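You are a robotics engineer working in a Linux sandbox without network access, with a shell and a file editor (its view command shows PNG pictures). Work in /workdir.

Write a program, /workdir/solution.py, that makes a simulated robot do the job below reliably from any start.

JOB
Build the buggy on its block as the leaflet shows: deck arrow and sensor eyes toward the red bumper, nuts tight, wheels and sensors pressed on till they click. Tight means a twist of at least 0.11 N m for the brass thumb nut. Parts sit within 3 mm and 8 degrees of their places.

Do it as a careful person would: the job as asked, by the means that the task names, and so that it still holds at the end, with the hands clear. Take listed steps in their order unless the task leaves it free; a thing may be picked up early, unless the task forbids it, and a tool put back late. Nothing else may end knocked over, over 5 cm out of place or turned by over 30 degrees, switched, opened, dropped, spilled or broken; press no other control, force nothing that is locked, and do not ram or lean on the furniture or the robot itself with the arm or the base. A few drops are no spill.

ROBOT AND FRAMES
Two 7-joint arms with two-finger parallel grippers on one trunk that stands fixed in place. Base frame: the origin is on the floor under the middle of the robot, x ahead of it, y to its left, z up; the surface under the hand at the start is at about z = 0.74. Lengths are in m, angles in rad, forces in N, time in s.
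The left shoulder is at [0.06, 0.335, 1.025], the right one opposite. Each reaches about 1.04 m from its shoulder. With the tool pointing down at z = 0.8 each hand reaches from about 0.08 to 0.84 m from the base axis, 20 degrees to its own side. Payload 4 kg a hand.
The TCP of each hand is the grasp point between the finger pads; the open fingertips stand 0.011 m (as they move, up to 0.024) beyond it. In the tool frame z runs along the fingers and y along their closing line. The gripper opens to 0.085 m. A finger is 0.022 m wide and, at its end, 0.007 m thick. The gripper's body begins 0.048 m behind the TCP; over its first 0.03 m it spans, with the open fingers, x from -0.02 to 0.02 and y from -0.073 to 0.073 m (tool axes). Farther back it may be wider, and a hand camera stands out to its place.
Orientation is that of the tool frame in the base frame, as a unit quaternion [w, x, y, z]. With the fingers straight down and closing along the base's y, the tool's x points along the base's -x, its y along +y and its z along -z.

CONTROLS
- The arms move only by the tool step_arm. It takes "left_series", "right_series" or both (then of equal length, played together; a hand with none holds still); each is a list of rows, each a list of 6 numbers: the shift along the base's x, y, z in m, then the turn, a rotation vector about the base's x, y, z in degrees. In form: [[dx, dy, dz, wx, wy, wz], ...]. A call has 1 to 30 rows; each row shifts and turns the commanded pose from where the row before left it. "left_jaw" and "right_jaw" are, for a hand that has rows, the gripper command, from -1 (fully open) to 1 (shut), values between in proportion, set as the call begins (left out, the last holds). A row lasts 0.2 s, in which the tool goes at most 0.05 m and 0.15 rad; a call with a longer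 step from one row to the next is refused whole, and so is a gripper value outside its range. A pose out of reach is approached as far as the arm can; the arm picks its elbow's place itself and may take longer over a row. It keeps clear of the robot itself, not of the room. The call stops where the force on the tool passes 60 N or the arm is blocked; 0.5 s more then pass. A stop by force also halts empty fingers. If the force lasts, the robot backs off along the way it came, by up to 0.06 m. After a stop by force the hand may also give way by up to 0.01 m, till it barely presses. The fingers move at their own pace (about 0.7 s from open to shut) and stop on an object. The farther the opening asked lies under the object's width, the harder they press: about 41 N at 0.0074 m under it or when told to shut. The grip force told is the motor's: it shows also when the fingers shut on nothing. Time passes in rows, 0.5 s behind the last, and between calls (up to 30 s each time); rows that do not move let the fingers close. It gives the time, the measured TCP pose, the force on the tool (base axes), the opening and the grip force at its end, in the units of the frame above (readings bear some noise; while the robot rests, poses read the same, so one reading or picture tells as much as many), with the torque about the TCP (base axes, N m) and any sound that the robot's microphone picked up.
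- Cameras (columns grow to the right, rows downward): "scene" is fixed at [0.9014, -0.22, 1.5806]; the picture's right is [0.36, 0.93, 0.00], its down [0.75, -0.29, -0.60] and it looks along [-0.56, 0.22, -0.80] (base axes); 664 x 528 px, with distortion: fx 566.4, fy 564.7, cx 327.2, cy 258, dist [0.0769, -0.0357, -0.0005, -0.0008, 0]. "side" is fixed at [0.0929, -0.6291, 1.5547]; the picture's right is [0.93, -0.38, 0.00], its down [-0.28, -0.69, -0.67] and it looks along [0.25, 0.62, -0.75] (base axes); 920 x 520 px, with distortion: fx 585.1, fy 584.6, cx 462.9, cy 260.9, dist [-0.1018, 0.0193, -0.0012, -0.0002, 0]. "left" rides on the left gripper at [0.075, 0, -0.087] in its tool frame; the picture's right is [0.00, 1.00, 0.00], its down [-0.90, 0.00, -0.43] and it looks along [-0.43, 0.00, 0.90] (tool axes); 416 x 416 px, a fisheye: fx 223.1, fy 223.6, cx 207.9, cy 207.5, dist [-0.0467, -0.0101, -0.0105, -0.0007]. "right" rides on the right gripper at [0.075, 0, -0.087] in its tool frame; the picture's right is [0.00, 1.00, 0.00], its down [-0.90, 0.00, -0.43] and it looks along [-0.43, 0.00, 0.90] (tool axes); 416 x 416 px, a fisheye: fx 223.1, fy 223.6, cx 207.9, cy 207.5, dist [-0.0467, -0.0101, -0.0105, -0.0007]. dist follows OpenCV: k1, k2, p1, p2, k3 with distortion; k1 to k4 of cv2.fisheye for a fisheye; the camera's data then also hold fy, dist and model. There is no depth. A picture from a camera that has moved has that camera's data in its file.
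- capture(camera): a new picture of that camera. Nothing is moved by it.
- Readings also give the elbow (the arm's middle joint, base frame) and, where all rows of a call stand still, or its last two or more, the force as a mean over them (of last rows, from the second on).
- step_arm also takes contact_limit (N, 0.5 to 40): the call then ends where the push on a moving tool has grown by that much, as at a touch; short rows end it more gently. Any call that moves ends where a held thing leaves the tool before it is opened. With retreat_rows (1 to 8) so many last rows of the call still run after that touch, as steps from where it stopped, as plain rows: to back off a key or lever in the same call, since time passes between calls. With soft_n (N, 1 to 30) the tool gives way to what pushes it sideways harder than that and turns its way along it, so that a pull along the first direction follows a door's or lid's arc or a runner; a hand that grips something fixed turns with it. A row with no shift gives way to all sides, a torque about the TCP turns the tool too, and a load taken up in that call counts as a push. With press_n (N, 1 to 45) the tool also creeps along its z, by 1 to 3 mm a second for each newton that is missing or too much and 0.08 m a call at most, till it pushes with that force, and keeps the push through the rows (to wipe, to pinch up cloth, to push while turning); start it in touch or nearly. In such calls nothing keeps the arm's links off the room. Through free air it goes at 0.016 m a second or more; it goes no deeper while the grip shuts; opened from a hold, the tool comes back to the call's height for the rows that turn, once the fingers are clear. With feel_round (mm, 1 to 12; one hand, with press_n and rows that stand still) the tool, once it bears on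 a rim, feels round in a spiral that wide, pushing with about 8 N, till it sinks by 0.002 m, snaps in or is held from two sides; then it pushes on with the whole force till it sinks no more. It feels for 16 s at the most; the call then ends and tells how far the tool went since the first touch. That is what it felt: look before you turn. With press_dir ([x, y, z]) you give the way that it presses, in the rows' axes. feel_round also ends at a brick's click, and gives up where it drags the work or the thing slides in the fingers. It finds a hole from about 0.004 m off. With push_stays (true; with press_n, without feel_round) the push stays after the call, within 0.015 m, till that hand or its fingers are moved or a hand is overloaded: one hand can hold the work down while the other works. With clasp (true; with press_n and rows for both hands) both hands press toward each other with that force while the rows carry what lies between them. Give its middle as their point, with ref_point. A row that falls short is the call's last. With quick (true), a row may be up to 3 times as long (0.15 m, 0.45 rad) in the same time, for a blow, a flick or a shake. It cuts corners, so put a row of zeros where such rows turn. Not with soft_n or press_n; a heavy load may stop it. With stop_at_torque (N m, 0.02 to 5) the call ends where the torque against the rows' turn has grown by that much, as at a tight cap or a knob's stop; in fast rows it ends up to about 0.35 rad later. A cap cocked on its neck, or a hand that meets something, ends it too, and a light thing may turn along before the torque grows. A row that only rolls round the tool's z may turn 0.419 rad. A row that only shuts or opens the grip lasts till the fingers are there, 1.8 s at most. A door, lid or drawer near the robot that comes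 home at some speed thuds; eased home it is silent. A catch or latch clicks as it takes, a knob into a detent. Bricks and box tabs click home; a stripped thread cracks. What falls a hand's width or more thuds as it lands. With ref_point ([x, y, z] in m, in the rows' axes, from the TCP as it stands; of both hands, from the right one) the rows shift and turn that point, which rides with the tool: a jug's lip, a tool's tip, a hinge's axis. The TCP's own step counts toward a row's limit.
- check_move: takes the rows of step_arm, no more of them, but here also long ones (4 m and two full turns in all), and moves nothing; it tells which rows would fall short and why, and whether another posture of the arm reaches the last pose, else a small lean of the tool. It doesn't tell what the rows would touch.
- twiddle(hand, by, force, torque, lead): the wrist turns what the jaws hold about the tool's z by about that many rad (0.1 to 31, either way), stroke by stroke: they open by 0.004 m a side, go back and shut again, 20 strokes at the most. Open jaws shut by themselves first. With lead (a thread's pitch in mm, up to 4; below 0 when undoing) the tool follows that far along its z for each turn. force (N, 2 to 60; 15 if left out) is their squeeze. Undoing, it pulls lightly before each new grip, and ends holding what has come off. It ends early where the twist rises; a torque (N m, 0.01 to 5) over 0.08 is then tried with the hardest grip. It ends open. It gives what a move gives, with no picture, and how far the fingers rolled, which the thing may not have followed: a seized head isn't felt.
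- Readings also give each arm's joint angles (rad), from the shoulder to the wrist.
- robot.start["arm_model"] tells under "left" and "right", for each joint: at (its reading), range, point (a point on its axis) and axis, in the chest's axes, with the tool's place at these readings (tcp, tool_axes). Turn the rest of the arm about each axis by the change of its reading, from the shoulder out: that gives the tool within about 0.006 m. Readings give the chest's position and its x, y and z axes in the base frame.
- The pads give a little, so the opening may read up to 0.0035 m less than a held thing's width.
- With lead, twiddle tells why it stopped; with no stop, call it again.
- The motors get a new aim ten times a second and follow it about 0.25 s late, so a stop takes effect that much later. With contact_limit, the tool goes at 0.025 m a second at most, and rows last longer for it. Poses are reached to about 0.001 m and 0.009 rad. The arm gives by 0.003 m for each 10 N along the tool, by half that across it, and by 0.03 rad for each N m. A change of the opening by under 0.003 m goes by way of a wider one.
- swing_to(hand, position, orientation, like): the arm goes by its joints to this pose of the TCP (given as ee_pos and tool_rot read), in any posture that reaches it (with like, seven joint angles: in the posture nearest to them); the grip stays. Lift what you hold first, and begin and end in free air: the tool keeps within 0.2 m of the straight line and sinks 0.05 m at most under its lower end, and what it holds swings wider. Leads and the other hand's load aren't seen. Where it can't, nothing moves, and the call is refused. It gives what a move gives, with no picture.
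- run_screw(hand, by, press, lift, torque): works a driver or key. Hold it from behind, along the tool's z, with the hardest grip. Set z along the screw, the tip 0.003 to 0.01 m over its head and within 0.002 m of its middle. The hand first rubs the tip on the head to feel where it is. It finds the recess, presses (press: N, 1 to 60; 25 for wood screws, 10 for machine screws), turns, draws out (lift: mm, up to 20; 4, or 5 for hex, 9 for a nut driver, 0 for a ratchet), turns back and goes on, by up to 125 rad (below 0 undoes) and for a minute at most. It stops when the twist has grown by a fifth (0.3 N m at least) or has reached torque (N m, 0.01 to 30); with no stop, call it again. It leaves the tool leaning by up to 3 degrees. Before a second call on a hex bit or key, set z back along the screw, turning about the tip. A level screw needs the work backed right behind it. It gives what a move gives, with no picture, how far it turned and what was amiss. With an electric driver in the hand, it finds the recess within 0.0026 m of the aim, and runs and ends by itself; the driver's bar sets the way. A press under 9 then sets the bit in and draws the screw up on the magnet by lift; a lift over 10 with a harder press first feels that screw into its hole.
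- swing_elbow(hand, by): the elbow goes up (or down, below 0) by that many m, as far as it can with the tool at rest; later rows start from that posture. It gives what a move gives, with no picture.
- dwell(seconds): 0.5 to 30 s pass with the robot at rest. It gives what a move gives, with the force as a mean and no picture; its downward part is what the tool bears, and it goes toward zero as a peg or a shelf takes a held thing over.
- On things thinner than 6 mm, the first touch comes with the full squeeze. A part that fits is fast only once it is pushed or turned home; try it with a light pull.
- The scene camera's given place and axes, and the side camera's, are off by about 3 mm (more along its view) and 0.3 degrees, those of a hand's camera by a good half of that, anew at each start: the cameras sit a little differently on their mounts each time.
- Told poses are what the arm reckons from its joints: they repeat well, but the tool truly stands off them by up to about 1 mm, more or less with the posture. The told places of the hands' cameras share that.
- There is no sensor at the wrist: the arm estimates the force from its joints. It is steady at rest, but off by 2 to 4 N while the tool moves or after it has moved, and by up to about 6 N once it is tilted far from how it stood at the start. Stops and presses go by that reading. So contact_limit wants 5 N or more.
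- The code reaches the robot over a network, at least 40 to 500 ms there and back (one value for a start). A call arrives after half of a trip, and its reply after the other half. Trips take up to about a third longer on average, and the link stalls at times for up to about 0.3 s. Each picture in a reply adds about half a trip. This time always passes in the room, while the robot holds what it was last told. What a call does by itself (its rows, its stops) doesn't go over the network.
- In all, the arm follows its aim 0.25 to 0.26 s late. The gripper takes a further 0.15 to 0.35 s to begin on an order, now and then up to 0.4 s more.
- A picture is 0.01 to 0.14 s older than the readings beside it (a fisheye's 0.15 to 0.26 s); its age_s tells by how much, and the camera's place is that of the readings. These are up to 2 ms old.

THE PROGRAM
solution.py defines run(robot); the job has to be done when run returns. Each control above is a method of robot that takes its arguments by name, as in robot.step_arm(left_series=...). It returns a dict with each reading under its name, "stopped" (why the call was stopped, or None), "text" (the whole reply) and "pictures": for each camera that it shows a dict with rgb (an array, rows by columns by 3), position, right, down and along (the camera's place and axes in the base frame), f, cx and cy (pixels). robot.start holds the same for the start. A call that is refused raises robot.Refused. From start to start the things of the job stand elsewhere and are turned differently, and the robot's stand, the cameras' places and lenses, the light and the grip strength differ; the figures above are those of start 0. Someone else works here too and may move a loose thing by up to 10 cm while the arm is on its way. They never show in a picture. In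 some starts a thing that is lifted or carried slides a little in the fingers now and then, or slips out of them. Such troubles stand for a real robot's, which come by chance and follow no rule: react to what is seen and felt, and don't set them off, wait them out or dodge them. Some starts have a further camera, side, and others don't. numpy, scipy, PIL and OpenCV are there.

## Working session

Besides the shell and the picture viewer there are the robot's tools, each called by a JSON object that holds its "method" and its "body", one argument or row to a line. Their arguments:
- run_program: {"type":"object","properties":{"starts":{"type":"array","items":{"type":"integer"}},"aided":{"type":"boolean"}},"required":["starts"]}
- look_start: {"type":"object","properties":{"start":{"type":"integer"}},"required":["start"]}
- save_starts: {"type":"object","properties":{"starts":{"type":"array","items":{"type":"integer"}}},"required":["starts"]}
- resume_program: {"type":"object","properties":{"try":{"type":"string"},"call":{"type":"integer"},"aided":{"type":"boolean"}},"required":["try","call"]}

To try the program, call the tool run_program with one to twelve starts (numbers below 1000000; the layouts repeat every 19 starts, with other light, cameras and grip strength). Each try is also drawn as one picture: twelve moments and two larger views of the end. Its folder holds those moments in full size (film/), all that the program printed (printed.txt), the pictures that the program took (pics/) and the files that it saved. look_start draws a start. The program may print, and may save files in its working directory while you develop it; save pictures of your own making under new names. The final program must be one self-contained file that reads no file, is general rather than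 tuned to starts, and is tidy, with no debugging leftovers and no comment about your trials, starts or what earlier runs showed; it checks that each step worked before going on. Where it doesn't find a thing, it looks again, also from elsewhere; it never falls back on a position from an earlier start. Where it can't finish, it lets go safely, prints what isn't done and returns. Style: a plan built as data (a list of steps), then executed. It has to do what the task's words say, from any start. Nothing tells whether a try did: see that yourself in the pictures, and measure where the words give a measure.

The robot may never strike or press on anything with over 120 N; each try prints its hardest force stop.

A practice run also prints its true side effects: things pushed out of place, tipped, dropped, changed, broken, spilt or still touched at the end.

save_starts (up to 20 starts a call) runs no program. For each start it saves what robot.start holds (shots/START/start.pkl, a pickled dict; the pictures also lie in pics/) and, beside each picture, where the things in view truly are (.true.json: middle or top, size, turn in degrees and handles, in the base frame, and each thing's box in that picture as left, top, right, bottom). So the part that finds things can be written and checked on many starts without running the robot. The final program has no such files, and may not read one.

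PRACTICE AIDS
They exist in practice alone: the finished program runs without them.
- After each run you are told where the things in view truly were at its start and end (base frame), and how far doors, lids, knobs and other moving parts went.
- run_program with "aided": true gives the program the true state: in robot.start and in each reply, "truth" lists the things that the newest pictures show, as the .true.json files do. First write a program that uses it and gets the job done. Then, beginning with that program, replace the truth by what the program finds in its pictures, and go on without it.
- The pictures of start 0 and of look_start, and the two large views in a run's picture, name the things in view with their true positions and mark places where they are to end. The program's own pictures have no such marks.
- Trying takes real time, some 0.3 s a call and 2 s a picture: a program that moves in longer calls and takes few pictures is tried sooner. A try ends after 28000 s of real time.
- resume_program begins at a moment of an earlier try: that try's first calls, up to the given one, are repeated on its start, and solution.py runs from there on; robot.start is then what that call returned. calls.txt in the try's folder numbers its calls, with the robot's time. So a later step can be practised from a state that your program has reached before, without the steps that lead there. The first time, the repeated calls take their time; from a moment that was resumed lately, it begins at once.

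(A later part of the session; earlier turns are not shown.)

```bash
cd /workdir; sed -n 250,500p src/60_builder.py; cat t_dev.py t_main.py devbuild.sh resume.py show.sh
```

```text
                hand.move((shifted(goal, -way * (step.depth + 3) * MM), 5 * MM))
                hand.touch(shifted(goal, 2 * MM * way))
                if is_in(self.shortfall(hand, step)):
                    return
                hand.shift(-way * max(3, step.depth + 1 - self.shortfall(hand, step)) * MM, 5 * MM)
            hand.move((start, SLOW), rest=2)
        raise Trouble(f"the {step.title} doesn't go into its place")

    @contextmanager
    def holding_down(self, worker, step):
        """The other hand presses the buggy onto its block for the while."""
        hand = self.other(worker)
        tool = plan_hold(self.bench, hand, worker, [self.home(worker, step), worker.aim])
        self.travel(hand, backed(tool, HOVER), 0)
        try:
            hand.move((shifted(tool, 2 * MM * Z), SLOW))
            if hand.touch(shifted(tool, -8 * MM * Z)) and hand.tool[2, 3] > tool[2, 3] + 1.5 * MM:
                hand.refused.append(tool)
                raise Trouble("the holding hand met something on the deck")
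            hand.play([STILL] * 10, press_n=HOLDING_FORCE, press_dir=[0, 0, -1], push_stays=True)
            yield
        finally:
            hand.move((shifted(tool, 5 * MM * Z), 3 * MM), (backed(tool, HOVER), SLOW))
            self.park(hand)


# ---------------------------------------------------------------- the steps

TRIES = 8
HOLDING_FORCE = 35
CLICK_FORCES = (12, 20, 30)
PITCH, FREE_TURNS, STROKE = 0.7, 5.3, 270   # the studs' thread in mm, the turns that a nut runs freely, a stroke in degrees
NUT_TORQUE = 0.18


class Builder(Handler):
    """Works through the plan, and goes back to a step that turns out not to be done."""

    def __init__(self, robot, plan):
        super().__init__(robot)
        self.refusal, self.plan, self.done = robot.Refused, plan, set()
        self.failures = Counter()
        self.lost_near = None

    @property
    def to_do(self):
        return [step for step in self.plan if step not in self.done]

    def missing(self, name):
        return sum(step.kind == name for step in self.to_do) - sum(part.kind.name == name for part in self.bench.loose)

    def build(self):
        while self.to_do and max(self.failures.values(), default=0) < TRIES:
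            step = self.to_do[0]
            try:
                if self.failures[step] and self.bench:
                    self.recover()
                getattr(self, step.action)(step)
            except (Trouble, self.refusal) as trouble:
                print(f"{step.title}: {trouble}")
                self.failures[step] += 1
                if isinstance(trouble, Lost):
                    self.lost_near = trouble.point
            else:
                self.done.add(step)
                for hand in self.hands:
                    hand.refused.clear()

    def recover(self):
        """Frees the hands, and makes sure of the buggy."""
        for hand in self.hands:
            if hand.load:
                self.set_down(hand, plan_set_down(self.bench, hand, self.origin))
        if not self.bench.track(self.look_at(self.bench.chassis[:3, 3], 1, 0.12)):
            raise Trouble("the buggy isn't to be seen")

    def stand_back(self):
        for hand in self.hands:
            try:
                if hand.load:
                    self.set_down(hand, plan_set_down(self.bench, hand, self.origin))
            except (Trouble, self.refusal):
                if hand.load:
                    hand.touch(shifted(hand.aim, -0.3 * Z), 5 * MM)
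                    self.let_go(hand)
            self.park(hand)

    def find(self, name):
        """Sees to it that a part of a kind is known: it looks round where one got lost, then all over the bench."""
        def none():
            return not any(part.kind.name == name for part in self.bench.loose)

        if self.lost_near is not None:
            point, self.lost_near = np.r_[self.lost_near[:2], self.bench.mat[2, 3]], None
            self.collect(self.look_at(point, 3, 0.15), self.missing)
        if none():
            self.collect([view for hand in self.hands for view in self.survey(hand)], self.missing)
        if none():
            raise Trouble(f"no {name} is to be seen")

    def fetch(self, step):
        """Brings a part to just before its seat, and gives the hand that holds it."""
        self.find(step.kind)
        transfer = self.make_ready(step)
        if step.kind == "deck":     # it will hide the buggy from the hand that carries it
            self.bench.track(self.look_at(self.bench.chassis[:3, 3], 2, 0.09, [transfer.hand]))
        self.pick(transfer)
        self.travel(transfer.hand, shifted(transfer.place, -self.bench.way(step) * (step.depth + 14) * MM), rest=2)
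        return transfer.hand

    def is_seated(self, step, views=()):
        """Whether a step's part is in its seat; if the views don't show that, closer ones decide."""
        bench, part = self.bench, Part(KINDS[step.kind], step.seat)
        bench.mounted.setdefault(step, part)
        frame = bench.in_place(step, views) if views and bench.track(views) else None
        if frame is None:
            views = self.look_at(bench.seat(step)[:3, 3], 3)
            frame = bench.in_place(step, views) if bench.track(views) else None
        if frame is None:
            del bench.mounted[step]
            self.done -= {other for other in self.plan if step in (other, other.on)}
        elif step.kind in ("motor", "deck"):
            bench.mounted[step].frame = pose((*frame[:2, 3], step.seat[2, 3]), step.seat[:3, :3])
        return frame is not None

    def confirm(self, step, views=()):
        if not self.is_seated(step, views):
            raise Lost(f"the {step.title} isn't in its place", self.bench.seat(step)[:3, 3])

    def landed_in_seat(self, step):
        """Whether a part that got lost near its seat is in it."""
        near = self.lost_near is not None and np.linalg.norm(self.lost_near - self.bench.seat(step)[:3, 3]) < 0.06
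        return near and self.is_seated(step)

    # the actions of the plan

    def prepare(self, _):
        self.bench = None
        self.collect(self.find_bench(), self.missing)
        if any(self.missing(name) for name in KINDS):
            self.collect([view for hand in self.hands for view in self.survey(hand)], self.missing)

    def lay(self, step):
        if not self.landed_in_seat(step):
            hand = self.fetch(step)
            self.insert(hand, step, lambda short: short < max(2.5, step.depth / 3))
            self.let_go(hand)
            self.confirm(step, [self.look(hand)])

    def screw_on(self, step):
        """Sets a nut on its stud and spins it down, with a light grip, to just short of the deck."""
        hand = self.fetch(step)
        self.insert(hand, step, lambda short: step.depth - 3 < short < step.depth + 2, PECKS[:1])
        width, place = hand.opening, self.home(hand, step)[:3, 3] + step.depth * MM * Z
        hand.load, turned = None, max(STROKE / 2 + hand.posture(hand.aim)[2], 20)
        hand.roll(turned)
        while turned < 360 * FREE_TURNS and hand.opening > width - 1.6 * MM:
            stroke = min(STROKE, 360 * FREE_TURNS - turned + 1)
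            hand.roll(-stroke, width + 7 * MM, place - Z * MM * PITCH * (turned / 360 + 1))
            turned += stroke if hand.roll(stroke, width - 2 * MM) else 360 * FREE_TURNS
        self.let_go(hand)
        self.confirm(step, [self.look(hand)])

    def tighten(self, step):
        def over_nut(rotation):
            return pose(self.bench.seat(step.on)[:3, 3] + Z * (fingertip(16 * MM) - 2 * MM), rotation)

        hand, tool = easiest(self.hands, [over_nut(tool_rotation(yaw)) for yaw in range(0, 360, 30)])
        if distance(hand.aim, backed(tool, HOVER)) > 8 * MM:
            self.park(self.other(hand))
            self.travel(hand, backed(tool, HOVER), 24 * MM, rest=2)
            self.bench.track([self.look(hand)])
        tool, tight = over_nut(tool_rotation(yaw_and_lean(hand.aim[:3, :3])[0])), False
        hand.move((backed(tool, 20 * MM), SLOW))
        for _ in range(0 if hand.touch(tool, 4 * MM, 8) else 4):
            reply = hand.call("twiddle", hand=hand.name, by=15, force=15, torque=NUT_TORQUE, lead=PITCH)
            hand.aim, tight = hand.tool, "rose to the torque" in str(reply["stopped"])
            if reply["stopped"]:
                break
        hand.move((backed(hand.aim, HOVER), SLOW), rest=2)
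        self.confirm(step.on, [self.look(hand)])
        if not tight:
            raise Trouble("the twist didn't rise as far as it should")

    def click(self, step):
        hand = self.fetch(step)
        way = self.bench.way(step)

        def press_home(short):
            for force in CLICK_FORCES if short < step.depth - 2.5 else ():
                if not hand.clicked:
                    hand.touch(shifted(hand.aim, way * (max(short, 0) + 2 + force / 3) * MM), MM, force)
                    short = self.shortfall(hand, step)
                if not hand.clicked and short < -3.5 and step.kind == "wheel":
                    hand.shift(-way * 25 * MM, SLOW)
                    hand.load.frame = hand.load.frame @ hand.load.kind.flip
                    raise Trouble("the wheel has its hub on the other side")
            return hand.clicked

        with self.holding_down(hand, step) if step.kind == "wheel" else nullcontext():
            hand.clicked = False
            self.insert(hand, step, press_home)
            self.let_go(hand)
            view = self.look(hand)
        self.confirm(step, [view])

    def centre(self, _):
        """Slides the buggy back to the middle of its block, by the deck's post."""
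        bench, deck = self.bench, KINDS["deck"]
        middle = bench.mat @ BLOCK
        if not within(bench.chassis, middle, 1.5, 1):
            hand, tool = easiest(self.hands, [bench.seat(LAY_DECK) @ grip.tool for grip in deck.grips if abs(grip.tool[1, 1] * grip.tool[2, 2]) > 0.99])
            grip = inverse(bench.chassis) @ tool
            self.park(self.other(hand))
            self.travel(hand, backed(tool, HOVER), 38 * MM, rest=2)
            bench.track([self.look(hand)])
            hand.move((backed(bench.chassis @ grip, 30 * MM), SLOW))
            if not hand.touch(bench.chassis @ grip, 4 * MM, 8):
                hand.set_opening(0)
                hand.move((middle @ grip, MM), rest=2, contact_limit=15)
                bench.chassis = middle
            self.let_go(hand)
            if not (bench.track([self.look(hand)]) and within(bench.chassis, middle, 2, 1.5)):
                raise Trouble("the buggy still stands askew")

    def check(self, step):
        views = self.look_at(self.bench.chassis[:3, 3], 3, 0.1)
        for earlier in step.covers:
            self.confirm(earlier, views)


def run(robot):
    builder = Builder(robot, PLAN)
    try:
        builder.build()
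    finally:
        builder.stand_back()
        print("Not done: " + ", ".join(step.title for step in builder.to_do) if builder.to_do else "The buggy is built.")




# ======== development wrapper
import pickle, time, traceback, base64, zlib, inspect, builtins
np.set_printoptions(precision=2, suppress=True, linewidth=200)
STATE = None
VIEWS, LINES, STATES, TRUTHS = [], [], {}, []
def log(*a): LINES.append(' '.join(map(str, a)))
def print(*a): log('!!', *a); builtins.print(*a)
def mm(v): return np.round(np.asarray(v) * 1000, 1)
def dsc(T): return None if T is None else '(%.1f %.1f %.1f) yaw %.1f tilt %.1f' % (*(T[:3, 3] * 1000), yaw_of(T), angle_between(T[:3, 2], Z))
def dtool(T):
    y, l = yaw_and_lean(T[:3, :3]); return '%s y%.0f l%s' % (mm(T[:3, 3]), y, l[:2].round(0))
def dstep(d, axes=np.eye(3)): return '%s mm %s deg' % (mm(d[:3] @ axes), np.degrees(d[3:] @ axes).round(1))
def doff(a, b, axes=np.eye(3)): return dstep(difference(a, b), axes)
def fmt(x):
    if isinstance(x, np.ndarray): return dsc(x) if x.shape == (4, 4) else dstep(x) if x.shape == (6,) else str(mm(x)) if x.shape == (3,) else str(x)
    return '%.2f' % x if isinstance(x, float) else str(x)
def DEBUG(*a): log('    ?', *map(fmt, a))
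class Logged:
    def __init__(self, robot, n=0):
        self.robot, self.start, self.Refused, self.n, self.t = robot, robot.start, robot.Refused, n, robot.start.get('time', 0)
        self.truth = robot.start.get('truth')
    def __getattr__(self, name):
        def f(**k):
            self.n += 1
            if time.time() > T0 + LIMIT: raise KeyError('out of real time')
            try: r = getattr(self.robot, name)(**k)
            except self.Refused as e:
                log('  #%d %s REFUSED %s' % (self.n, name, str(e)[:300])); raise
            self.t = r.get('time', self.t)
            if name == 'capture':
                self.truth = r.get('truth'); TRUTHS.append((self.n, self.truth))
            elif name == 'check_move':
                if 'fall short' in r['text']: log('  #%d check: %s' % (self.n, r['text'][:250].replace('\n', ' ')))
            else:
                h = k.get('hand') or ('left' if 'left_series' in k else 'right')
                o = ' '.join('%s=%s' % (a.replace(h + '_', '').replace('contact_', ''), np.round(b, 2).tolist() if not isinstance(b, (str, bool)) else b) for a, b in k.items() if 'series' not in a and a not in ('hand', 'like', 'orientation'))
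                rest = [l for l in r['text'].split('\n') if l.strip() and not re.match(r'(left_|right_|time|chest|stopped|left joints|right joints|truth)', l)]
                log('  #%d t%.0f %s %s n%d %s -> %s w%.1f F%s %s %s' % (self.n, self.t, name[:5], h[0], len(k.get(h + '_series', [])), o, mm(r[h + '_ee_pos']), r[h + '_grip_width'] * 1000,
                      np.round(r[h + '_ft_force'], 1), 'STOP ' + r['stopped'][:90] if r['stopped'] else '', ' | '.join(rest)[:300]))
                self.last = r
            return r
        return f
def wrap(owner, name, after=None, before=None):
    old = getattr(owner, name) if not isinstance(owner, dict) else owner[name]
    def new(*a, **k):
        b = before(*a, **k) if before else None
        t = time.process_time(); r = old(*a, **k)
        if after: after(r, b, time.process_time() - t, *a, **k)
        return r
    if isinstance(owner, dict): owner[name] = new
    else: setattr(owner, name, new)
def pack(p): return p and (p.kind.name, p.frame)
def unpack(p): return p and Part(KINDS[p[0]], p[1])
def freeze(B):
    b = B.bench
    return dict(n=B.hands[0].robot.n, t=B.hands[0].robot.t, done=sorted(PLAN.index(s) for s in B.done), surveys=B.surveys, origin=B.origin, lost_near=B.lost_near,
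                failures={PLAN.index(s): n for s, n in B.failures.items()},
                bench=b and dict(chassis=b.chassis, mat=b.mat, leaflet=b.leaflet[0].frame @ inverse(LEAFLET[0].frame) if b.leaflet else None,
                                 mounted={PLAN.index(s): pack(p) for s, p in b.mounted.items()}, loose=[pack(p) for p in b.loose]),
                hands=[dict(aim=h.aim, mount=h.mount, balance=h.balance, parked=h.parked, refused=list(h.refused), misplacings=h.misplacings[-40:], load=pack(h.load), load_width=h.load_width) for h in B.hands])
def bench_of(s):
    d = s['bench']; b = Bench(d['chassis']); b.mat = d['mat']; b.loose = [unpack(p) for p in d['loose']]
    b.mounted = {PLAN[i]: unpack(p) for i, p in d['mounted'].items()} if isinstance(d['mounted'], dict) else {}
    b.leaflet = [] if d['leaflet'] is None else placed(LEAFLET + LEAFLET_STAND, d['leaflet']); return b
def thaw(B, s):
    B.bench = s['bench'] and bench_of(s)
    B.done = {PLAN[i] for i in s.get('done', [])}; B.surveys, B.origin, B.lost_near = s.get('surveys', 0), s.get('origin'), s.get('lost_near')
    B.failures = Counter({PLAN[i]: n for i, n in s.get('failures', {}).items()})
    for h, d in zip(B.hands, s['hands']):
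        h.__dict__.update(d); h.load = unpack(d['load'])
def keep(B, tag):
    while tag in STATES: tag += '+'
    STATES[tag] = freeze(B); log('STATE', tag, 'call', STATES[tag]['n'], 't %.1f' % STATES[tag]['t'])
def true_near(B, point, name=''):
    things = [t for t in B.hands[0].robot.truth or [] if name in t['name'] and 'centre' in t]
    if things:
        t = min(things, key=lambda t: np.linalg.norm(np.array(t['centre']) - point))
        return 'TRUE %s %s off %s yaw %s tilt %s' % (t['name'][-12:], mm(t['centre']), mm(np.array(t['centre']) - point), t.get('yaw'), t.get('tilt'))
    return ''
def instrument(B):
    def looked(v, b, t, h, *a):
        tag = [f.function for f in inspect.stack(0)[2:9] if f.function not in ('new', 'look', '<listcomp>')]
        VIEWS.append(dict(n=h.robot.n, hand=h.name, tag=tag, rgb=v.rgb.astype(np.uint8), told=v.told, frame=v.frame, focal=v.focal, centre=v.centre, lens=v.lens, balance=v.balance, tool=h.tool, opening=h.opening, state=freeze(B)))
        log('  #%d look %d %s %s' % (h.robot.n, len(VIEWS) - 1, '<'.join(tag[:3]), dtool(h.tool)))
    wrap(Hand, 'look', looked)
    wrap(globals(), 'plan_transfer', lambda r, b, t, bench, hands, part, *a, **k: log(' plan %s %s %.1fs' % (part.kind.name, dsc(part.frame), t), r and '%s cost %.1f grip %.1f m%.0f pick %s place %s' % (r.hand.name, r.cost, r.grip.cost, r.margin / MM, dtool(r.pick), dtool(r.place))))
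    wrap(Bench, 'track', lambda r, b, t, s, *a: log(' buggy', r, doff(s.chassis, b), dsc(s.chassis), '%.1fs' % t), lambda s, *a: s.chassis.copy())
    wrap(Builder, 'calibrate', lambda r, b, t, s, h: log(' calibrated', dsc(r), doff(h.mount, np.eye(4)), h.balance))
    wrap(Builder, 'insert', lambda r, b, t, s, h, st, *a: log(' inserted', h.load and doff(h.tool, s.home(h, st))), lambda s, h, st, *a: keep(s, 'i%d' % PLAN.index(st)))
    wrap(Bench, 'candidates', lambda r, b, t, s, k, v, n, *a: log(' candidates', k.name, n, '%.1fs' % t))
    wrap(Bench, 'scrutinise', lambda r, b, t, s, k, *a: log(' scrutinised', k.name, '%.1fs' % t))
    wrap(Bench, 'find_leaflet', lambda r, b, t, s, v: log(' leaflet', r, s.leaflet and dsc(s.leaflet[0].frame)))
    def done(r, b, t, s, st):
        p = st.seat is not None and s.bench.seat(st)[:3, 3]
        log('DONE', st.title, 't%.0f' % s.hands[0].robot.t, true_near(s, p, st.kind) if st.seat is not None else '')
    for action in {st.action for st in PLAN}:
        wrap(Builder, action, done, lambda s, st: (keep(s, 's%d' % PLAN.index(st)), log('STEP', PLAN.index(st), st.title)))
    wrap(Builder, 'recover', None, lambda s: keep(s, 'r%d' % PLAN.index(s.to_do[0])))
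def main(B):
    try: B.build()
    finally:
        B.stand_back(); print('Not done: ' + ', '.join(step.title for step in B.to_do) if B.to_do else 'The buggy is built.')
def run(robot):
    state = pickle.loads(zlib.decompress(base64.b64decode(STATE))) if STATE else None
    B = Builder(Logged(robot, state['n'] if state else 0), PLAN)
    if state: thaw(B, state)
    instrument(B)
    try: main(B)
    except Exception: print(traceback.format_exc()[-1500:])
    finally:
        keep(B, 'end'); builtins.print('calls', STATES['end']['n'], 't', round(STATES['end']['t']), 'cpu', round(time.process_time()))
        open('detail.txt', 'w').write('\n'.join(LINES) + '\n')
        pickle.dump(dict(views=VIEWS, states=STATES, truths=TRUTHS), open('log.pkl', 'wb'))
plain_main = main
def nut_test(B):
    b=B.bench; step=START_NUTS[0]; h=B.hands[0]
    def tr():
        B.look(h); p=b.seat(step)[:3,3]
        log('NUT', true_near(B,p,'nut'), '|', true_near(B,p,'deck')[-22:], 'tq', np.round(h.reading['right_ft_torque'],3).tolist(), 'hand yaw %.1f'%yaw_and_lean(h.tool[:3,:3])[0])
    over=lambda: pose(b.seat(step)[:3,3]+Z*(fingertip(16*MM)-2*MM), tool_rotation(230))
    B.travel(h,backed(over(),HOVER),24*MM,rest=2); b.track([B.look(h)])
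    h.move((backed(over(),20*MM),SLOW)); h.touch(over(),4*MM,8); h.roll(3); tr()
    h.set_opening(0); tr()
    for k in range(7): h.roll(4); tr()
    h.set_opening(22*MM); tr()
    for t in (0.18,0.24,0.3,0.4):
        h.call('twiddle',hand=h.name,by=3,force=15,torque=t,lead=0.1); h.aim=h.tool; tr()
    h.move((backed(h.aim,HOVER),SLOW)); B.park(h)
def main(B):
    builtins.print('wall', round(time.time()-T0))
    plain_main(B)
    builtins.print('wall', round(time.time()-T0))
    if START_NUTS[1] in B.done and time.time()<T0+LIMIT: nut_test(B)
#!/bin/bash
# devbuild.sh LIMIT_MINUTES [extras]
cd /workdir; echo "T0, LIMIT = $(date +%s), $1*60" > t_time.py; shift; ./build.sh t_dev.py t_time.py "$@"; python -c "import solution" && date
import sys,pickle,glob,base64,zlib
d=glob.glob('runs/%03d_start%s'%(int(sys.argv[1]),sys.argv[3] if len(sys.argv)>3 else '*'))[0]; s=pickle.load(open(d+'/log.pkl','rb'))['states'][sys.argv[2]]
open('t_state.py','w').write('STATE = %r\n'%base64.b64encode(zlib.compress(pickle.dumps(s))).decode())
print(d,'call',s['n'],'t',s['t']); print([l for l in open(d+'/calls.txt') if l.split()[0]==str(s['n'])])
#!/bin/bash
# show.sh RUN START FROM_PATTERN TO_PATTERN
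awk -v a="$3" -v b="$4" '!on && $0~a{on=1} on{print} on && n++>0 && $0~b{exit}' /workdir/runs/$(printf %03d $1)_start$2/detail.txt | sed -E 's/STOP stopped in row ([0-9]+) \([a-z]+ hand\): the force on the tool changed by as much as was asked; the ?[a-z]*/TOUCH\1/; s/ step_ / /; s/\[ +/[/g; s/  +/ /g' | cut -c1-190
```

```bash
cd /workdir; grep NUT runs/014_start*/detail.txt | cut -c1-220; for s in 0 2 7; do echo == $s; grep -E '^(!!|DONE)' runs/014_start$s/detail.txt | cut -c1-170; done
```

```text
runs/014_start0/detail.txt:NUT TRUE ss thumb nut [494. -53. 806.] off [-0.6 -0.9 -1.3] yaw 42.0 tilt 0 | 21.3] yaw -36.0 tilt 0 tq [0.08, 0.39, -0.03] hand yaw -132.7
runs/014_start0/detail.txt:NUT TRUE ss thumb nut [494. -53. 806.] off [-0.6 -0.9 -1.3] yaw 42.0 tilt 0 | 21.3] yaw -36.0 tilt 0 tq [-0.03, 0.5, -0.01] hand yaw -133.1
runs/014_start0/detail.txt:NUT TRUE ss thumb nut [494. -53. 806.] off [-0.6 -0.9 -1.3] yaw 42.0 tilt 0 | 21.3] yaw -36.0 tilt 0 tq [0.11, 0.5, 0.13] hand yaw -136.3
runs/014_start0/detail.txt:NUT TRUE ss thumb nut [494. -53. 806.] off [-0.6 -0.9 -1.3] yaw 41.0 tilt 0 | 21.3] yaw -36.0 tilt 0 tq [0.34, 0.58, 0.09] hand yaw -140.6
runs/014_start0/detail.txt:NUT TRUE ss thumb nut [494. -53. 806.] off [-0.6 -0.9 -1.3] yaw 41.0 tilt 0 | 21.3] yaw -36.0 tilt 0 tq [0.1, 0.32, 0.13] hand yaw -144.6
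runs/014_start0/detail.txt:NUT TRUE ss thumb nut [494. -53. 806.] off [-0.6 -0.9 -1.3] yaw 41.0 tilt 0 | 21.3] yaw -36.0 tilt 0 tq [0.24, 0.49, 0.08] hand yaw -149.1
runs/014_start0/detail.txt:NUT TRUE ss thumb nut [494. -53. 806.] off [-0.6 -0.9 -1.3] yaw 41.0 tilt 0 | 21.3] yaw -36.0 tilt 0 tq [0.04, 0.24, -0.02] hand yaw -152.9
runs/014_start0/detail.txt:NUT TRUE ss thumb nut [494. -53. 806.] off [-0.6 -0.9 -1.3] yaw 41.0 tilt 0 | 21.3] yaw -36.0 tilt 0 tq [-0.03, 0.25, 0.01] hand yaw -157.2
runs/014_start0/detail.txt:NUT TRUE ss thumb nut [494. -53. 806.] off [-0.6 -0.9 -1.3] yaw 41.0 tilt 0 | 21.3] yaw -36.0 tilt 0 tq [-0.1, 0.27, 0.17] hand yaw -160.7
runs/014_start0/detail.txt:NUT TRUE ss thumb nut [494. -53. 806.] off [-0.6 -0.9 -1.3] yaw 41.0 tilt 0 | 21.3] yaw -36.0 tilt 0 tq [-0.12, 0.21, 0.06] hand yaw -160.8
runs/014_start0/detail.txt:NUT TRUE ss thumb nut [494. -53. 806.] off [-0.6 -0.9 -1.3] yaw 35.0 tilt 0 | 21.3] yaw -36.0 tilt 0 tq [-0.01, 0.06, 0.13] hand yaw -168.1
runs/014_start0/detail.txt:NUT TRUE ss thumb nut [494. -53. 806.] off [-0.6 -0.9 -1.3] yaw 27.0 tilt 0 | 21.3] yaw -36.0 tilt 0 tq [-0.17, 0.53, 0.01] hand yaw -177.3
runs/014_start0/detail.txt:NUT TRUE ss thumb nut [493. -54. 806.] off [-1.6 -1.9 -1.3] yaw 22.0 tilt 0 | 21.3] yaw -40.0 tilt 0 tq [0.16, 0.29, 0.0] hand yaw 176.7
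runs/014_start0/detail.txt:NUT TRUE ss thumb nut [491. -53. 804.] off [-3.6 -0.9 -3.3] yaw -42.0 tilt 10 | .3] yaw -102.0 tilt 10 tq [-0.09, 0.25, 0.02] hand yaw 124.9
== 0
!! finding the kit: the chassis is nowhere to be seen
DONE finding the kit t252 
DONE battery t281 TRUE rive battery [436.  30. 784.] off [ 0.8 -0.4 -0.8] yaw -90.0 tilt 0
DONE front left motor t313 TRUE w gear motor [482. -10. 786.] off [ 6.6  0.1 -0.3] yaw 90.0 tilt 90
DONE front right motor t336 TRUE w gear motor [387. -10. 786.] off [-7.7  0.4 -0.3] yaw 90.0 tilt 90
DONE rear left motor t361 TRUE w gear motor [483.  70. 786.] off [ 7.6 -0.4 -0.3] yaw -90.0 tilt 90
DONE rear right motor t388 TRUE w gear motor [388.  70. 786.] off [-6.8 -0.7 -0.3] yaw -90.0 tilt 90
DONE front left spacer t416 TRUE  deck spacer [471. -56. 786.] off [ 0.   0.5 -0.8] yaw -38.0 tilt 0
DONE front right spacer t442 TRUE  deck spacer [400. -56. 786.] off [ 0.8  0.1 -0.8] yaw 160.0 tilt 0
DONE rear left spacer t468 TRUE  deck spacer [471. 116. 786.] off [-0.1  0.1 -0.8] yaw 176.0 tilt 0
DONE rear right spacer t495 TRUE  deck spacer [399. 116. 786.] off [-0.6 -0.3 -0.8] yaw 68.0 tilt 0
DONE check before the deck goes on t513 
DONE deck t557 TRUE e buggy deck [436.  29. 812.] off [ 0.6 -0.7  9.7] yaw -90.0 tilt 0
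DONE front left nut t669 TRUE ss thumb nut [473. -59. 806.] off [-0.   0.3 -1.3] yaw -52.0 tilt 0
DONE tightening the front left nut t713 
DONE front right nut t815 TRUE ss thumb nut [473. -61. 806.] off [71.8 -1.8 -1.3] yaw 38.0 tilt 0
DONE tightening the front right nut t850 
DONE rear left nut t962 TRUE ss thumb nut [471. -62. 806.] off [  -8.1 -170.4   -1.3] yaw 37.0 tilt 0
DONE tightening the rear left nut t1007 
!! rear right nut: the left arm can't get there
DONE rear right nut t1122 TRUE ss thumb nut [409. 112. 806.] off [-0.1 -1.1 -1.3] yaw -55.0 tilt 0
DONE tightening the rear right nut t1166 
DONE setting the buggy straight for its wheels t1182 
DONE front left wheel t1242 TRUE d road wheel [503. -32. 786.] off [-0.8 -1.  -0.3] yaw 90.0 tilt 91
!! front right wheel: the wheel has its hub on the other side
!! front right wheel: the buggy isn't where it was
!! front right wheel: the wheel slipped out of the fingers
!! front right wheel: the wheel has its hub on the other side
!! front right wheel: the wheel has its hub on the other side
!! front right wheel: the wheel isn't where it was
!! front right wheel: the wheel has its hub on the other side
!! front right wheel: the wheel isn't where it was
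!! Not done: front right wheel, rear left wheel, rear right wheel, setting the buggy straight on its block, sonar, scanner, last check
== 2
!! finding the kit: the chassis is nowhere to be seen
!! finding the kit: the chassis is nowhere to be seen
!! finding the kit: the chassis is nowhere to be seen
DONE finding the kit t523 
DONE battery t576 TRUE rive battery [535. -70. 784.] off [ 0.   0.2 -0.9] yaw 90.0 tilt 0
DONE front left motor t607 TRUE w gear motor [ 583. -110.  786.] off [ 7.4  0.8 -0.4] yaw 90.0 tilt 90
DONE front right motor t628 TRUE w gear motor [ 488. -110.  786.] off [-6.9  0.8 -0.4] yaw 90.0 tilt 90
DONE rear left motor t657 TRUE w gear motor [582. -30. 786.] off [ 7.  -0.2 -0.4] yaw -90.0 tilt 90
!! rear right motor: the rear right motor doesn't go into its place
DONE rear right motor t775 TRUE w gear motor [487. -29. 786.] off [-6.7 -0.5 -0.4] yaw -90.0 tilt 90
DONE front left spacer t821 TRUE  deck spacer [ 570. -154.  786.] off [-0.5  1.5 -0.9] yaw -38.0 tilt 0
DONE front right spacer t850 TRUE  deck spacer [ 499. -156.  786.] off [-0.  -0.  -0.9] yaw 66.0 tilt 0
DONE rear left spacer t877 TRUE  deck spacer [570.  16. 786.] off [-0.4  0.7 -0.9] yaw 151.0 tilt 0
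!! rear right spacer: no spacer is to be seen
!! rear right spacer: no spacer is to be seen
!! rear right spacer: no spacer is to be seen
!! rear right spacer: no spacer is to be seen
!! rear right spacer: no spacer is to be seen
!! rear right spacer: no spacer is to be seen
!! rear right spacer: no spacer is to be seen
!! rear right spacer: no spacer is to be seen
!! Not done: rear right spacer, check before the deck goes on, deck, front left nut, tightening the front left nut, front right nut, tightening the front right nut, rear 
== 7
DONE finding the kit t267 
!! battery: the right arm can't get there
!! battery: the battery doesn't go into its place
!! battery: the battery slipped out of the fingers
DONE battery t475 TRUE rive battery [488. -19. 784.] off [ 1.2  0.3 -1. ] yaw -90.0 tilt 0
DONE front left motor t495 TRUE w gear motor [535. -59. 786.] off [ 7.5  0.1 -0.5] yaw 90.0 tilt 90
DONE front right motor t514 TRUE w gear motor [440. -60. 786.] off [-7.  -0.6 -0.5] yaw 91.0 tilt 90
DONE rear left motor t532 TRUE w gear motor [534.  21. 786.] off [ 7.1 -0.7 -0.5] yaw -90.0 tilt 90
!! rear right motor: the rear right motor doesn't go into its place
DONE rear right motor t635 TRUE w gear motor [440.  22. 786.] off [-7.4 -0.5 -0.5] yaw -90.0 tilt 90
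DONE front left spacer t678 TRUE  deck spacer [ 523. -105.  786.] off [-1.1  0.3 -1. ] yaw 60.0 tilt 0
DONE front right spacer t708 TRUE  deck spacer [ 451. -104.  786.] off [-0.6  0.1 -1. ] yaw 25.0 tilt 0
DONE rear left spacer t730 TRUE  deck spacer [524.  67. 786.] off [ 0.2 -0.3 -1. ] yaw 22.0 tilt 0
DONE rear right spacer t755 TRUE  deck spacer [452.  67. 786.] off [-0.3 -0.7 -1. ] yaw -25.0 tilt 0
DONE check before the deck goes on t769 
DONE deck t816 TRUE e buggy deck [488. -19. 812.] off [-1.   0.4  9.5] yaw -90.0 tilt 0
DONE front left nut t907 TRUE ss thumb nut [596. -36. 753.] off [ 69.1  69.5 -54.5] yaw -22.0 tilt 0
DONE tightening the front left nut t948 
DONE front right nut t1040 TRUE ss thumb nut [ 455. -106.  806.] off [ 0.   0.3 -1.5] yaw -127.0 tilt 0
DONE tightening the front right nut t1072 
DONE rear left nut t1172 TRUE ss thumb nut [ 454. -106.  806.] off [ -73.4 -170.8   -1.5] yaw -29.0 tilt 0
DONE tightening the rear left nut t1215 
DONE rear right nut t1316 TRUE ss thumb nut [454.  67. 806.] off [-0.4 -0.6 -1.5] yaw -56.0 tilt 0
DONE tightening the rear right nut t1348 
DONE setting the buggy straight for its wheels t1363 
DONE front left wheel t1413 TRUE d road wheel [554. -83. 786.] off [-0.1  0.6 -0.5] yaw 89.0 tilt 91
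!! front right wheel: the wheel has its hub on the other side
!! front right wheel: the wheel isn't where it was
!! front right wheel: the wheel has its hub on the other side
!! front right wheel: the buggy isn't where it was
!! front right wheel: the front right wheel doesn't go into its place
!! front right wheel: the buggy isn't where it was
!! front right wheel: the buggy isn't where it was
DONE front right wheel t1864 TRUE d road wheel [429. -63. 786.] off [-0.7  0.2 -0.5] yaw -96.0 tilt 91
!! _series": self.rows([poses[i] for i in picks])})
```

```bash
cd /workdir; grep -n -B1 -A0 NUT runs/014_start0/detail.txt | grep -v NUT | head -3; grep -n -A200 'Not done' runs/014_start0/detail.txt | grep -v 'look' | cut -c1-230 | head -50; tail -30 runs/014_start0/printed.txt | cut -c1-300
```

```text
915-  #688 look 123 tr<nut_test<main [494.8 -52.2 828.3] y-133 l[0. 0.]
--
918-  #690 look 124 tr<nut_test<main [494.6 -52.  829. ] y-133 l[0. 0.]
908:!! Not done: front right wheel, rear left wheel, rear right wheel, setting the buggy straight on its block, sonar, scanner, last check
909-  #683 t1711 step_ r n19 jaw=0.44 -> [495.  -53.2 874. ] w24.0 F[ 2.4  0.8 -1.5]  
911- buggy True [-0.2 -0.2  0. ] mm [0.  0.  0.3] deg (455.4 32.4 775.3) yaw -87.8 tilt 0.0 0.3s
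912-  #685 t1713 step_ r n2  -> [494.6 -52.1 849.9] w24.0 F[ 1.5 -0.8  0.7]  
913-  #686 t1715 step_ r n6 limit=8 -> [494.4 -52.2 827.9] w24.0 F[1.7 1.3 1.5]  
914-  #687 t1716 step_ r n1  -> [494.8 -52.2 828.3] w24.0 F[ 2.4 -0.7  0.1]  
916-NUT TRUE ss thumb nut [494. -53. 806.] off [-0.6 -0.9 -1.3] yaw 42.0 tilt 0 | 21.3] yaw -36.0 tilt 0 tq [0.08, 0.39, -0.03] hand yaw -132.7
917-  #689 t1718 step_ r n1 jaw=1.0 -> [494.6 -52.  829. ] w15.1 F[1.9 1.3 0.1]  
919-NUT TRUE ss thumb nut [494. -53. 806.] off [-0.6 -0.9 -1.3] yaw 42.0 tilt 0 | 21.3] yaw -36.0 tilt 0 tq [-0.03, 0.5, -0.01] hand yaw -133.1
920-  #691 t1720 step_ r n1  -> [494.5 -52.3 829. ] w15.6 F[1.6 0.3 0.3]  
922-NUT TRUE ss thumb nut [494. -53. 806.] off [-0.6 -0.9 -1.3] yaw 42.0 tilt 0 | 21.3] yaw -36.0 tilt 0 tq [0.11, 0.5, 0.13] hand yaw -136.3
923-  #693 t1721 step_ r n1  -> [494.6 -52.2 829. ] w15.6 F[ 3.9 -2.   0.3]  
925-NUT TRUE ss thumb nut [494. -53. 806.] off [-0.6 -0.9 -1.3] yaw 41.0 tilt 0 | 21.3] yaw -36.0 tilt 0 tq [0.34, 0.58, 0.09] hand yaw -140.6
926-  #695 t1723 step_ r n1  -> [494.5 -52.3 829. ] w15.1 F[1.9 0.  0.3]  
928-NUT TRUE ss thumb nut [494. -53. 806.] off [-0.6 -0.9 -1.3] yaw 41.0 tilt 0 | 21.3] yaw -36.0 tilt 0 tq [0.1, 0.32, 0.13] hand yaw -144.6
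929-  #697 t1725 step_ r n1  -> [494.7 -52.3 829. ] w15.1 F[ 3.1 -0.9  1.6]  
931-NUT TRUE ss thumb nut [494. -53. 806.] off [-0.6 -0.9 -1.3] yaw 41.0 tilt 0 | 21.3] yaw -36.0 tilt 0 tq [0.24, 0.49, 0.08] hand yaw -149.1
932-  #699 t1726 step_ r n1  -> [494.5 -52.3 829. ] w14.9 F[1.2 0.4 0.6]  
934-NUT TRUE ss thumb nut [494. -53. 806.] off [-0.6 -0.9 -1.3] yaw 41.0 tilt 0 | 21.3] yaw -36.0 tilt 0 tq [0.04, 0.24, -0.02] hand yaw -152.9
935-  #701 t1728 step_ r n1  -> [494.7 -52.2 829. ] w14.9 F[1.4 0.6 1.3]  
937-NUT TRUE ss thumb nut [494. -53. 806.] off [-0.6 -0.9 -1.3] yaw 41.0 tilt 0 | 21.3] yaw -36.0 tilt 0 tq [-0.03, 0.25, 0.01] hand yaw -157.2
938-  #703 t1729 step_ r n1  -> [494.7 -52.3 829. ] w14.4 F[2.4 1.5 1.8]  
940-NUT TRUE ss thumb nut [494. -53. 806.] off [-0.6 -0.9 -1.3] yaw 41.0 tilt 0 | 21.3] yaw -36.0 tilt 0 tq [-0.1, 0.27, 0.17] hand yaw -160.7
941-  #705 t1731 step_ r n1 jaw=0.48 -> [494.7 -52.3 829. ] w22.3 F[1.8 1.7 1.7]  
943-NUT TRUE ss thumb nut [494. -53. 806.] off [-0.6 -0.9 -1.3] yaw 41.0 tilt 0 | 21.3] yaw -36.0 tilt 0 tq [-0.12, 0.21, 0.06] hand yaw -160.8
944-  #707 t1744 twidd r n0 by=3 force=15 torque=0.18 lead=0.1 -> [494.9 -52.3 829. ] w22.3 F[0.6 0.5 1.3] STOP the twist at the wrist rose to the torque asked for fingers rolled: 0.035 | strokes: 2
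946-NUT TRUE ss thumb nut [494. -53. 806.] off [-0.6 -0.9 -1.3] yaw 35.0 tilt 0 | 21.3] yaw -36.0 tilt 0 tq [-0.01, 0.06, 0.13] hand yaw -168.1
947-  #709 t1757 twidd r n0 by=3 force=15 torque=0.24 lead=0.1 -> [494.6 -52.5 829. ] w22.3 F[ 3.1  1.  -1.1] STOP the twist at the wrist rose to the torque asked for fingers rolled: 0.017 | strokes: 2
949-NUT TRUE ss thumb nut [494. -53. 806.] off [-0.6 -0.9 -1.3] yaw 27.0 tilt 0 | 21.3] yaw -36.0 tilt 0 tq [-0.17, 0.53, 0.01] hand yaw -177.3
950-  #711 t1769 twidd r n0 by=3 force=15 torque=0.3 lead=0.1 -> [494.5 -53.4 828.5] w22.3 F[1.6 0.  2.1] STOP the twist at the wrist rose to the torque asked for fingers rolled: 0.035 | strokes: 2
952-NUT TRUE ss thumb nut [493. -54. 806.] off [-1.6 -1.9 -1.3] yaw 22.0 tilt 0 | 21.3] yaw -40.0 tilt 0 tq [0.16, 0.29, 0.0] hand yaw 176.7
953-  #713 t1788 twidd r n0 by=3 force=15 torque=0.4 lead=0.1 -> [491.7 -53.4 828.5] w22.8 F[1.2 0.9 0.8]  fingers rolled: 3.002 | strokes: 3
955-NUT TRUE ss thumb nut [491. -53. 804.] off [-3.6 -0.9 -3.3] yaw -42.0 tilt 10 | .3] yaw -102.0 tilt 10 tq [-0.09, 0.25, 0.02] hand yaw 124.9
956-  #715 t1790 step_ r n4  -> [492.1 -52.5 873.6] w22.8 F[3.1 0.2 0.6]  
957-  #716 t1794 step_ r n14  -> [ 419.5 -539.7 1059.1] w22.8 F[ 1.8  0.  -0.1]  
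958-STATE end call 716 t 1794.0
wall 42
finding the kit: the chassis is nowhere to be seen
rear right nut: the left arm can't get there
front right wheel: the wheel has its hub on the other side
front right wheel: the buggy isn't where it was
front right wheel: the wheel slipped out of the fingers
front right wheel: the wheel has its hub on the other side
front right wheel: the wheel has its hub on the other side
front right wheel: the wheel isn't where it was
front right wheel: the wheel has its hub on the other side
front right wheel: the wheel isn't where it was
Not done: front right wheel, rear left wheel, rear right wheel, setting the buggy straight on its block, sonar, scanner, last check
wall 3587
calls 716 t 1794 cpu 124
```

```bash
cd /workdir; ./show.sh 14 7 'STEP 5 ' 'DONE rear right motor' | head -120
```

```text
STEP 5 rear right motor
 plan motor (418.3 265.0 759.5) yaw 89.3 tilt 0.0 0.2s left cost 1.4 grip 1.0 m5 pick [418.3 269. 786.7] y89 l[0. 0.] place [445.9 25.2 813.7] y90 l[0. 0.]
 #359 t536 l n10 jaw=0.32 -> [418.1 268.7 831.8] w28.8 F[-0.2 2.5 -1.5] 
 #360 look 82 pick<fetch<lay [418.1 268.7 831.8] y89 l[-0. 0.]
 ? hover motor (418.5 265.4 759.5) yaw 89.7 tilt 0.0 0.87
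 #361 t537 l n2 -> [417.8 268.8 816.8] w28.8 F[-0.1 0.4 0.5] 
 #362 t539 l n8 limit=8 -> [418.7 269.3 786.4] w28.8 F[0.5 0.8 -0.4] 
 #363 t540 l n1 jaw=1.0 -> [418.3 269.4 786.3] w19.1 F[0.7 0.9 -0.5] 
 #364 t541 l n2 -> [418.6 269.3 806.5] w19.1 F[1.5 1.2 -2.8] 
 #366 t544 l n11 -> [446.1 25.1 832.8] w19.1 F[1.2 1.5 -0.3] 
STATE i5 call 366 t 543.8
 #367 look 83 take_aim<insert<lay [446.1 25.1 832.8] y90 l[-0. -0.]
 buggy True [0.7 0.1 0. ] mm [0. 0. -0.3] deg (487.4 -18.9 775.5) yaw -89.9 tilt 0.0 0.2s
 ? load [1.4 -0. 0.5] mm [0. -6.7 -0. ] deg 0.36 0.57
 #368 t545 l n2 -> [447.1 29.4 826.4] w18.9 F[1. -0.1 1.2] 
 #369 t546 l n1 -> [446.8 30.7 822.3] w18.9 F[0.7 0.7 4.3] 
 #370 t548 l n6 limit=6 -> [446.2 30. 816.2] w18.9 F[1.6 0.3 3.7] TOUCH6 
 #371 t548 l n1 -> [446.5 30.2 819.7] w18.9 F[1. 0.8 -0.3] 
 #372 t550 l n3 -> [446.4 25.2 833.1] w18.9 F[1.8 0. -0.7] 
 #373 look 84 take_aim<insert<lay [446.4 25.2 833.1] y90 l[-0. -0.]
 buggy True [0.9 -0.7 0. ] mm [0. 0. -0.1] deg (488.2 -19.6 775.5) yaw -90.0 tilt 0.0 0.2s
 ? load [1.6 0.1 -2.3] mm [0. 1.6 -0. ] deg 0.54 0.55
 #374 t551 l n2 -> [448.5 29.6 826.1] w18.9 F[0.8 0.9 -3.9] 
 #375 t552 l n1 -> [447.3 29.6 822. ] w18.9 F[-1.1 1.1 -1.4] 
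 #376 t554 l n6 limit=6 -> [447.1 29.7 816.1] w18.9 F[-1.8 0.3 -1.4] TOUCH6 
 #377 t554 l n1 -> [447.1 29.9 819.3] w18.9 F[-2. 1.1 -4.5] 
 #378 t555 l n1 -> [447.7 29.9 822.3] w18.9 F[0.1 0.9 -4. ] 
 #379 t557 l n6 limit=6 -> [447.4 29.8 816.4] w18.9 F[2.1 1.2 -1. ] TOUCH6 
 #380 t558 l n1 -> [447. 29.9 819.4] w18.9 F[2.5 1. -3.2] 
 #381 t558 l n1 -> [448. 29.3 821.2] w18.9 F[0.6 1. -3.1] 
 #382 t560 l n6 limit=6 -> [447.9 29.3 816.2] w18.9 F[1.5 1.6 -0.6] TOUCH6 
 #383 t561 l n1 -> [447.9 29.5 819.4] w18.9 F[1.8 1.5 -3.7] 
 #384 t562 l n1 -> [448. 29.1 821.4] w18.9 F[2.1 1. -3.7] 
 #385 t564 l n6 limit=6 -> [448.2 29.2 816.3] w18.9 F[3.3 1.4 -0.2] TOUCH6 
 #386 t564 l n1 -> [448.1 29.1 819.1] w18.9 F[3.3 1.6 -2.6] 
 #387 t565 l n1 -> [447.5 29.7 822.1] w18.9 F[3.3 1.3 -1. ] 
 #388 t567 l n6 limit=6 -> [447.8 30.1 816.3] w18.9 F[1.8 0.8 0.2] TOUCH6 
 #389 t568 l n1 -> [447.4 30.4 819.5] w18.9 F[1.7 0.6 -2.4] 
 #390 t568 l n1 -> [447.7 28.6 822. ] w18.9 F[0.5 2.2 -2.7] 
 #391 t570 l n6 limit=6 -> [447.6 28.7 816.2] w18.9 F[0. 1.8 -0.6] TOUCH6 
 #392 t571 l n1 -> [448.1 29.8 818.9] w18.9 F[-0.8 2.6 -2.9] 
 #393 t572 l n1 -> [446.8 29.5 822.9] w18.9 F[1.7 0.9 -2.7] 
 #394 t574 l n6 limit=6 -> [446.8 29.6 816.3] w18.9 F[2.7 0.8 0.7] TOUCH6 
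 #395 t575 l n1 -> [446.3 28.9 819.9] w18.9 F[1. 0.5 -2.4] 
 #396 t575 l n1 -> [446.8 31. 821.8] w18.9 F[-0.6 0.1 -3. ] 
 #397 t577 l n6 limit=6 -> [446.9 30.5 816.4] w18.9 F[0.8 1.1 1.1] TOUCH6 
 #398 t578 l n1 -> [446.9 31.4 819.4] w18.9 F[0.6 0.4 -1.3] 
 #399 t579 l n1 -> [449.8 30.3 822.4] w18.9 F[-0.7 2.2 -0.3] 
 #400 t581 l n6 limit=6 -> [449.2 30.8 816.1] w18.9 F[1.1 1.9 1.3] TOUCH6 
 #401 t581 l n1 -> [450. 30.6 819.4] w18.9 F[0.1 2.2 -0.9] 
 #402 t582 l n1 -> [449.2 28.1 822.1] w18.9 F[2.1 4.1 -0.4] 
 #403 t584 l n6 limit=6 -> [449.2 28.1 816.2] w18.9 F[1.8 3.9 2.9] TOUCH6 
 #404 t585 l n1 -> [449.2 28.2 819.3] w18.9 F[1.7 3.2 -0.3] 
 #405 t585 l n1 -> [446.3 28.2 822. ] w18.9 F[3.7 1.3 -0.1] 
 #406 t587 l n6 limit=6 -> [446.3 28.2 816.2] w18.9 F[2.3 2. 1.8] TOUCH6 
 #407 t588 l n1 -> [445.5 28.5 819.9] w18.9 F[1.8 2. -0.2] 
 #408 t589 l n1 -> [446.9 30.4 822.2] w18.9 F[0.3 1.8 -0.1] 
 #409 t590 l n6 limit=6 -> [446.2 30.4 816.1] w18.9 F[1.6 3.4 2.9] TOUCH6 
 #410 t591 l n1 -> [445.9 30.6 819.4] w18.9 F[1. 2.4 0.3] 
 #411 t592 l n1 -> [449. 31.1 822.7] w18.9 F[-0.4 2.8 1.6] 
 #412 t594 l n6 limit=6 -> [448.3 31.2 816.1] w18.9 F[0.8 2.5 1.4] TOUCH6 
 #413 t594 l n1 -> [448.7 31.5 819.2] w18.9 F[-1.1 3.2 -2.5] 
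 #414 t595 l n1 -> [450.2 28.1 822.4] w18.9 F[0.2 4.4 -1.3] 
 #415 t597 l n6 limit=6 -> [449.5 29. 816.5] w18.9 F[1.1 3.7 1.2] TOUCH6 
 #416 t598 l n1 -> [449.4 29.1 819.6] w18.9 F[2.6 3.3 -1.8] 
 #417 t599 l n1 -> [448.5 28. 821.6] w18.9 F[3.5 3.7 -1.4] 
 #418 t600 l n6 limit=6 -> [447.8 27.9 816.2] w18.9 F[3.3 2.6 1.5] TOUCH5 
 #419 t601 l n1 -> [447. 27.8 819.8] w18.9 F[1.2 2.7 -0.8] 
 #420 t602 l n3 -> [446.2 24.5 833.3] w18.9 F[1.4 1.3 -2.6] 
!! rear right motor: the rear right motor doesn't go into its place
STATE r5 call 420 t 602.0
 #422 t605 l n10 -> [418.5 273.9 806.1] w18.9 F[1.2 3.3 -0.1] 
 #423 t608 l n12 limit=5 -> [418.5 274. 789.3] w18.9 F[1.2 3.6 2. ] TOUCH11 
 #424 t609 l n1 jaw=0.39 -> [418.5 274. 789.3] w26.0 F[1.4 3.3 1.2] 
 #425 t611 l n6 -> [418. 279.2 833.8] w26.0 F[3. 3. -2.8] 
 #427 t615 l n12 jaw=-1.0 -> [488. -20.4 894.9] w85.3 F[2.3 1.3 1.2] 
 #428 look 85 looks<look_at<recover [488. -20.4 894.9] y140 l[-0. -0.]
 buggy True [-0.7 1.7 0. ] mm [0. 0. -0.2] deg (487.5 -17.9 775.5) yaw -90.2 tilt 0.0 0.2s
STATE s5+ call 428 t 614.6
STEP 5 rear right motor
 plan motor (418.5 265.5 759.5) yaw 89.9 tilt 0.2 0.2s left cost 1.4 grip 1.0 m5 pick [418.5 269.4 786.7] y90 l[0. -0.] place [447.2 26.7 813.7] y90 l[0. 0.]
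 #430 t619 l n12 jaw=0.32 -> [417.8 269.6 831.6] w29.2 F[1.5 3. 0.4] 
 #431 look 86 pick<fetch<lay [417.8 269.6 831.6] y90 l[0. 0.]
 ? hover motor (418.7 266.0 759.5) yaw 89.5 tilt 0.2 0.89
 #432 t620 l n1 -> [418.4 270.3 816.7] w29.2 F[1.2 0.9 2.4] 
 #433 t622 l n8 limit=8 -> [418.5 269.6 786.7] w29.2 F[0.1 -0.2 1.8] 
 #434 t623 l n1 jaw=1.0 -> [418.5 269.6 786.9] w18.9 F[0.1 0. 1.8] 
 #435 t624 l n2 -> [418.9 269.5 807.4] w18.9 F[1.2 1. -0.8] 
 #437 t627 l n11 -> [446.8 26.3 833.8] w18.9 F[0.9 2.8 -2.2] 
STATE i5+ call 437 t 627.3
 #438 look 87 take_aim<insert<lay [446.8 26.3 833.8] y90 l[-0. -0.]
 buggy True [0.3 -0. 0. ] mm [0. 0. -0.1] deg (487.8 -18.0 775.5) yaw -90.3 tilt 0.0 0.2s
 ? load [1.4 -0. 0.4] mm [0. -6.5 -0. ] deg 0.41 0.49
 #439 t629 l n2 -> [447.2 26.4 827.5] w18.9 F[0.8 2.2 -1.6] 
 #440 t629 l n1 -> [447.5 26.6 822.5] w18.9 F[1.9 2.1 -0.3] 
 #441 t631 l n6 limit=6 -> [447.7 26.6 813.9] w18.9 F[0.5 3.2 3.9] 
 inserted [0.1 0.2 0. ] mm [0.1 0.2 -0. ] deg
 #442 t633 l n1 jaw=0.39 -> [447.6 26.7 813.9] w26.0 F[1.7 2.2 -0.1] 
 #443 t635 l n6 -> [447.7 26.6 856.7] w26.0 F[0.8 1.9 -1.1] 
 #444 look 88 lay<build<main [447.7 26.6 856.7] y90 l[0. 0.]
 buggy True [-0.1 -0.2 0. ] mm [0. 0. 0.] deg (487.7 -18.2 775.5) yaw -90.3 tilt 0.0 0.2s
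 ? in place? rear right motor [-0.2 -0.2 0.9] mm [1.2 0.1 -0.6] deg 0.92
DONE rear right motor t635 TRUE w gear motor [440. 22. 786.] off [-7.4 -0.5 -0.5] yaw -90.0 tilt 90
```

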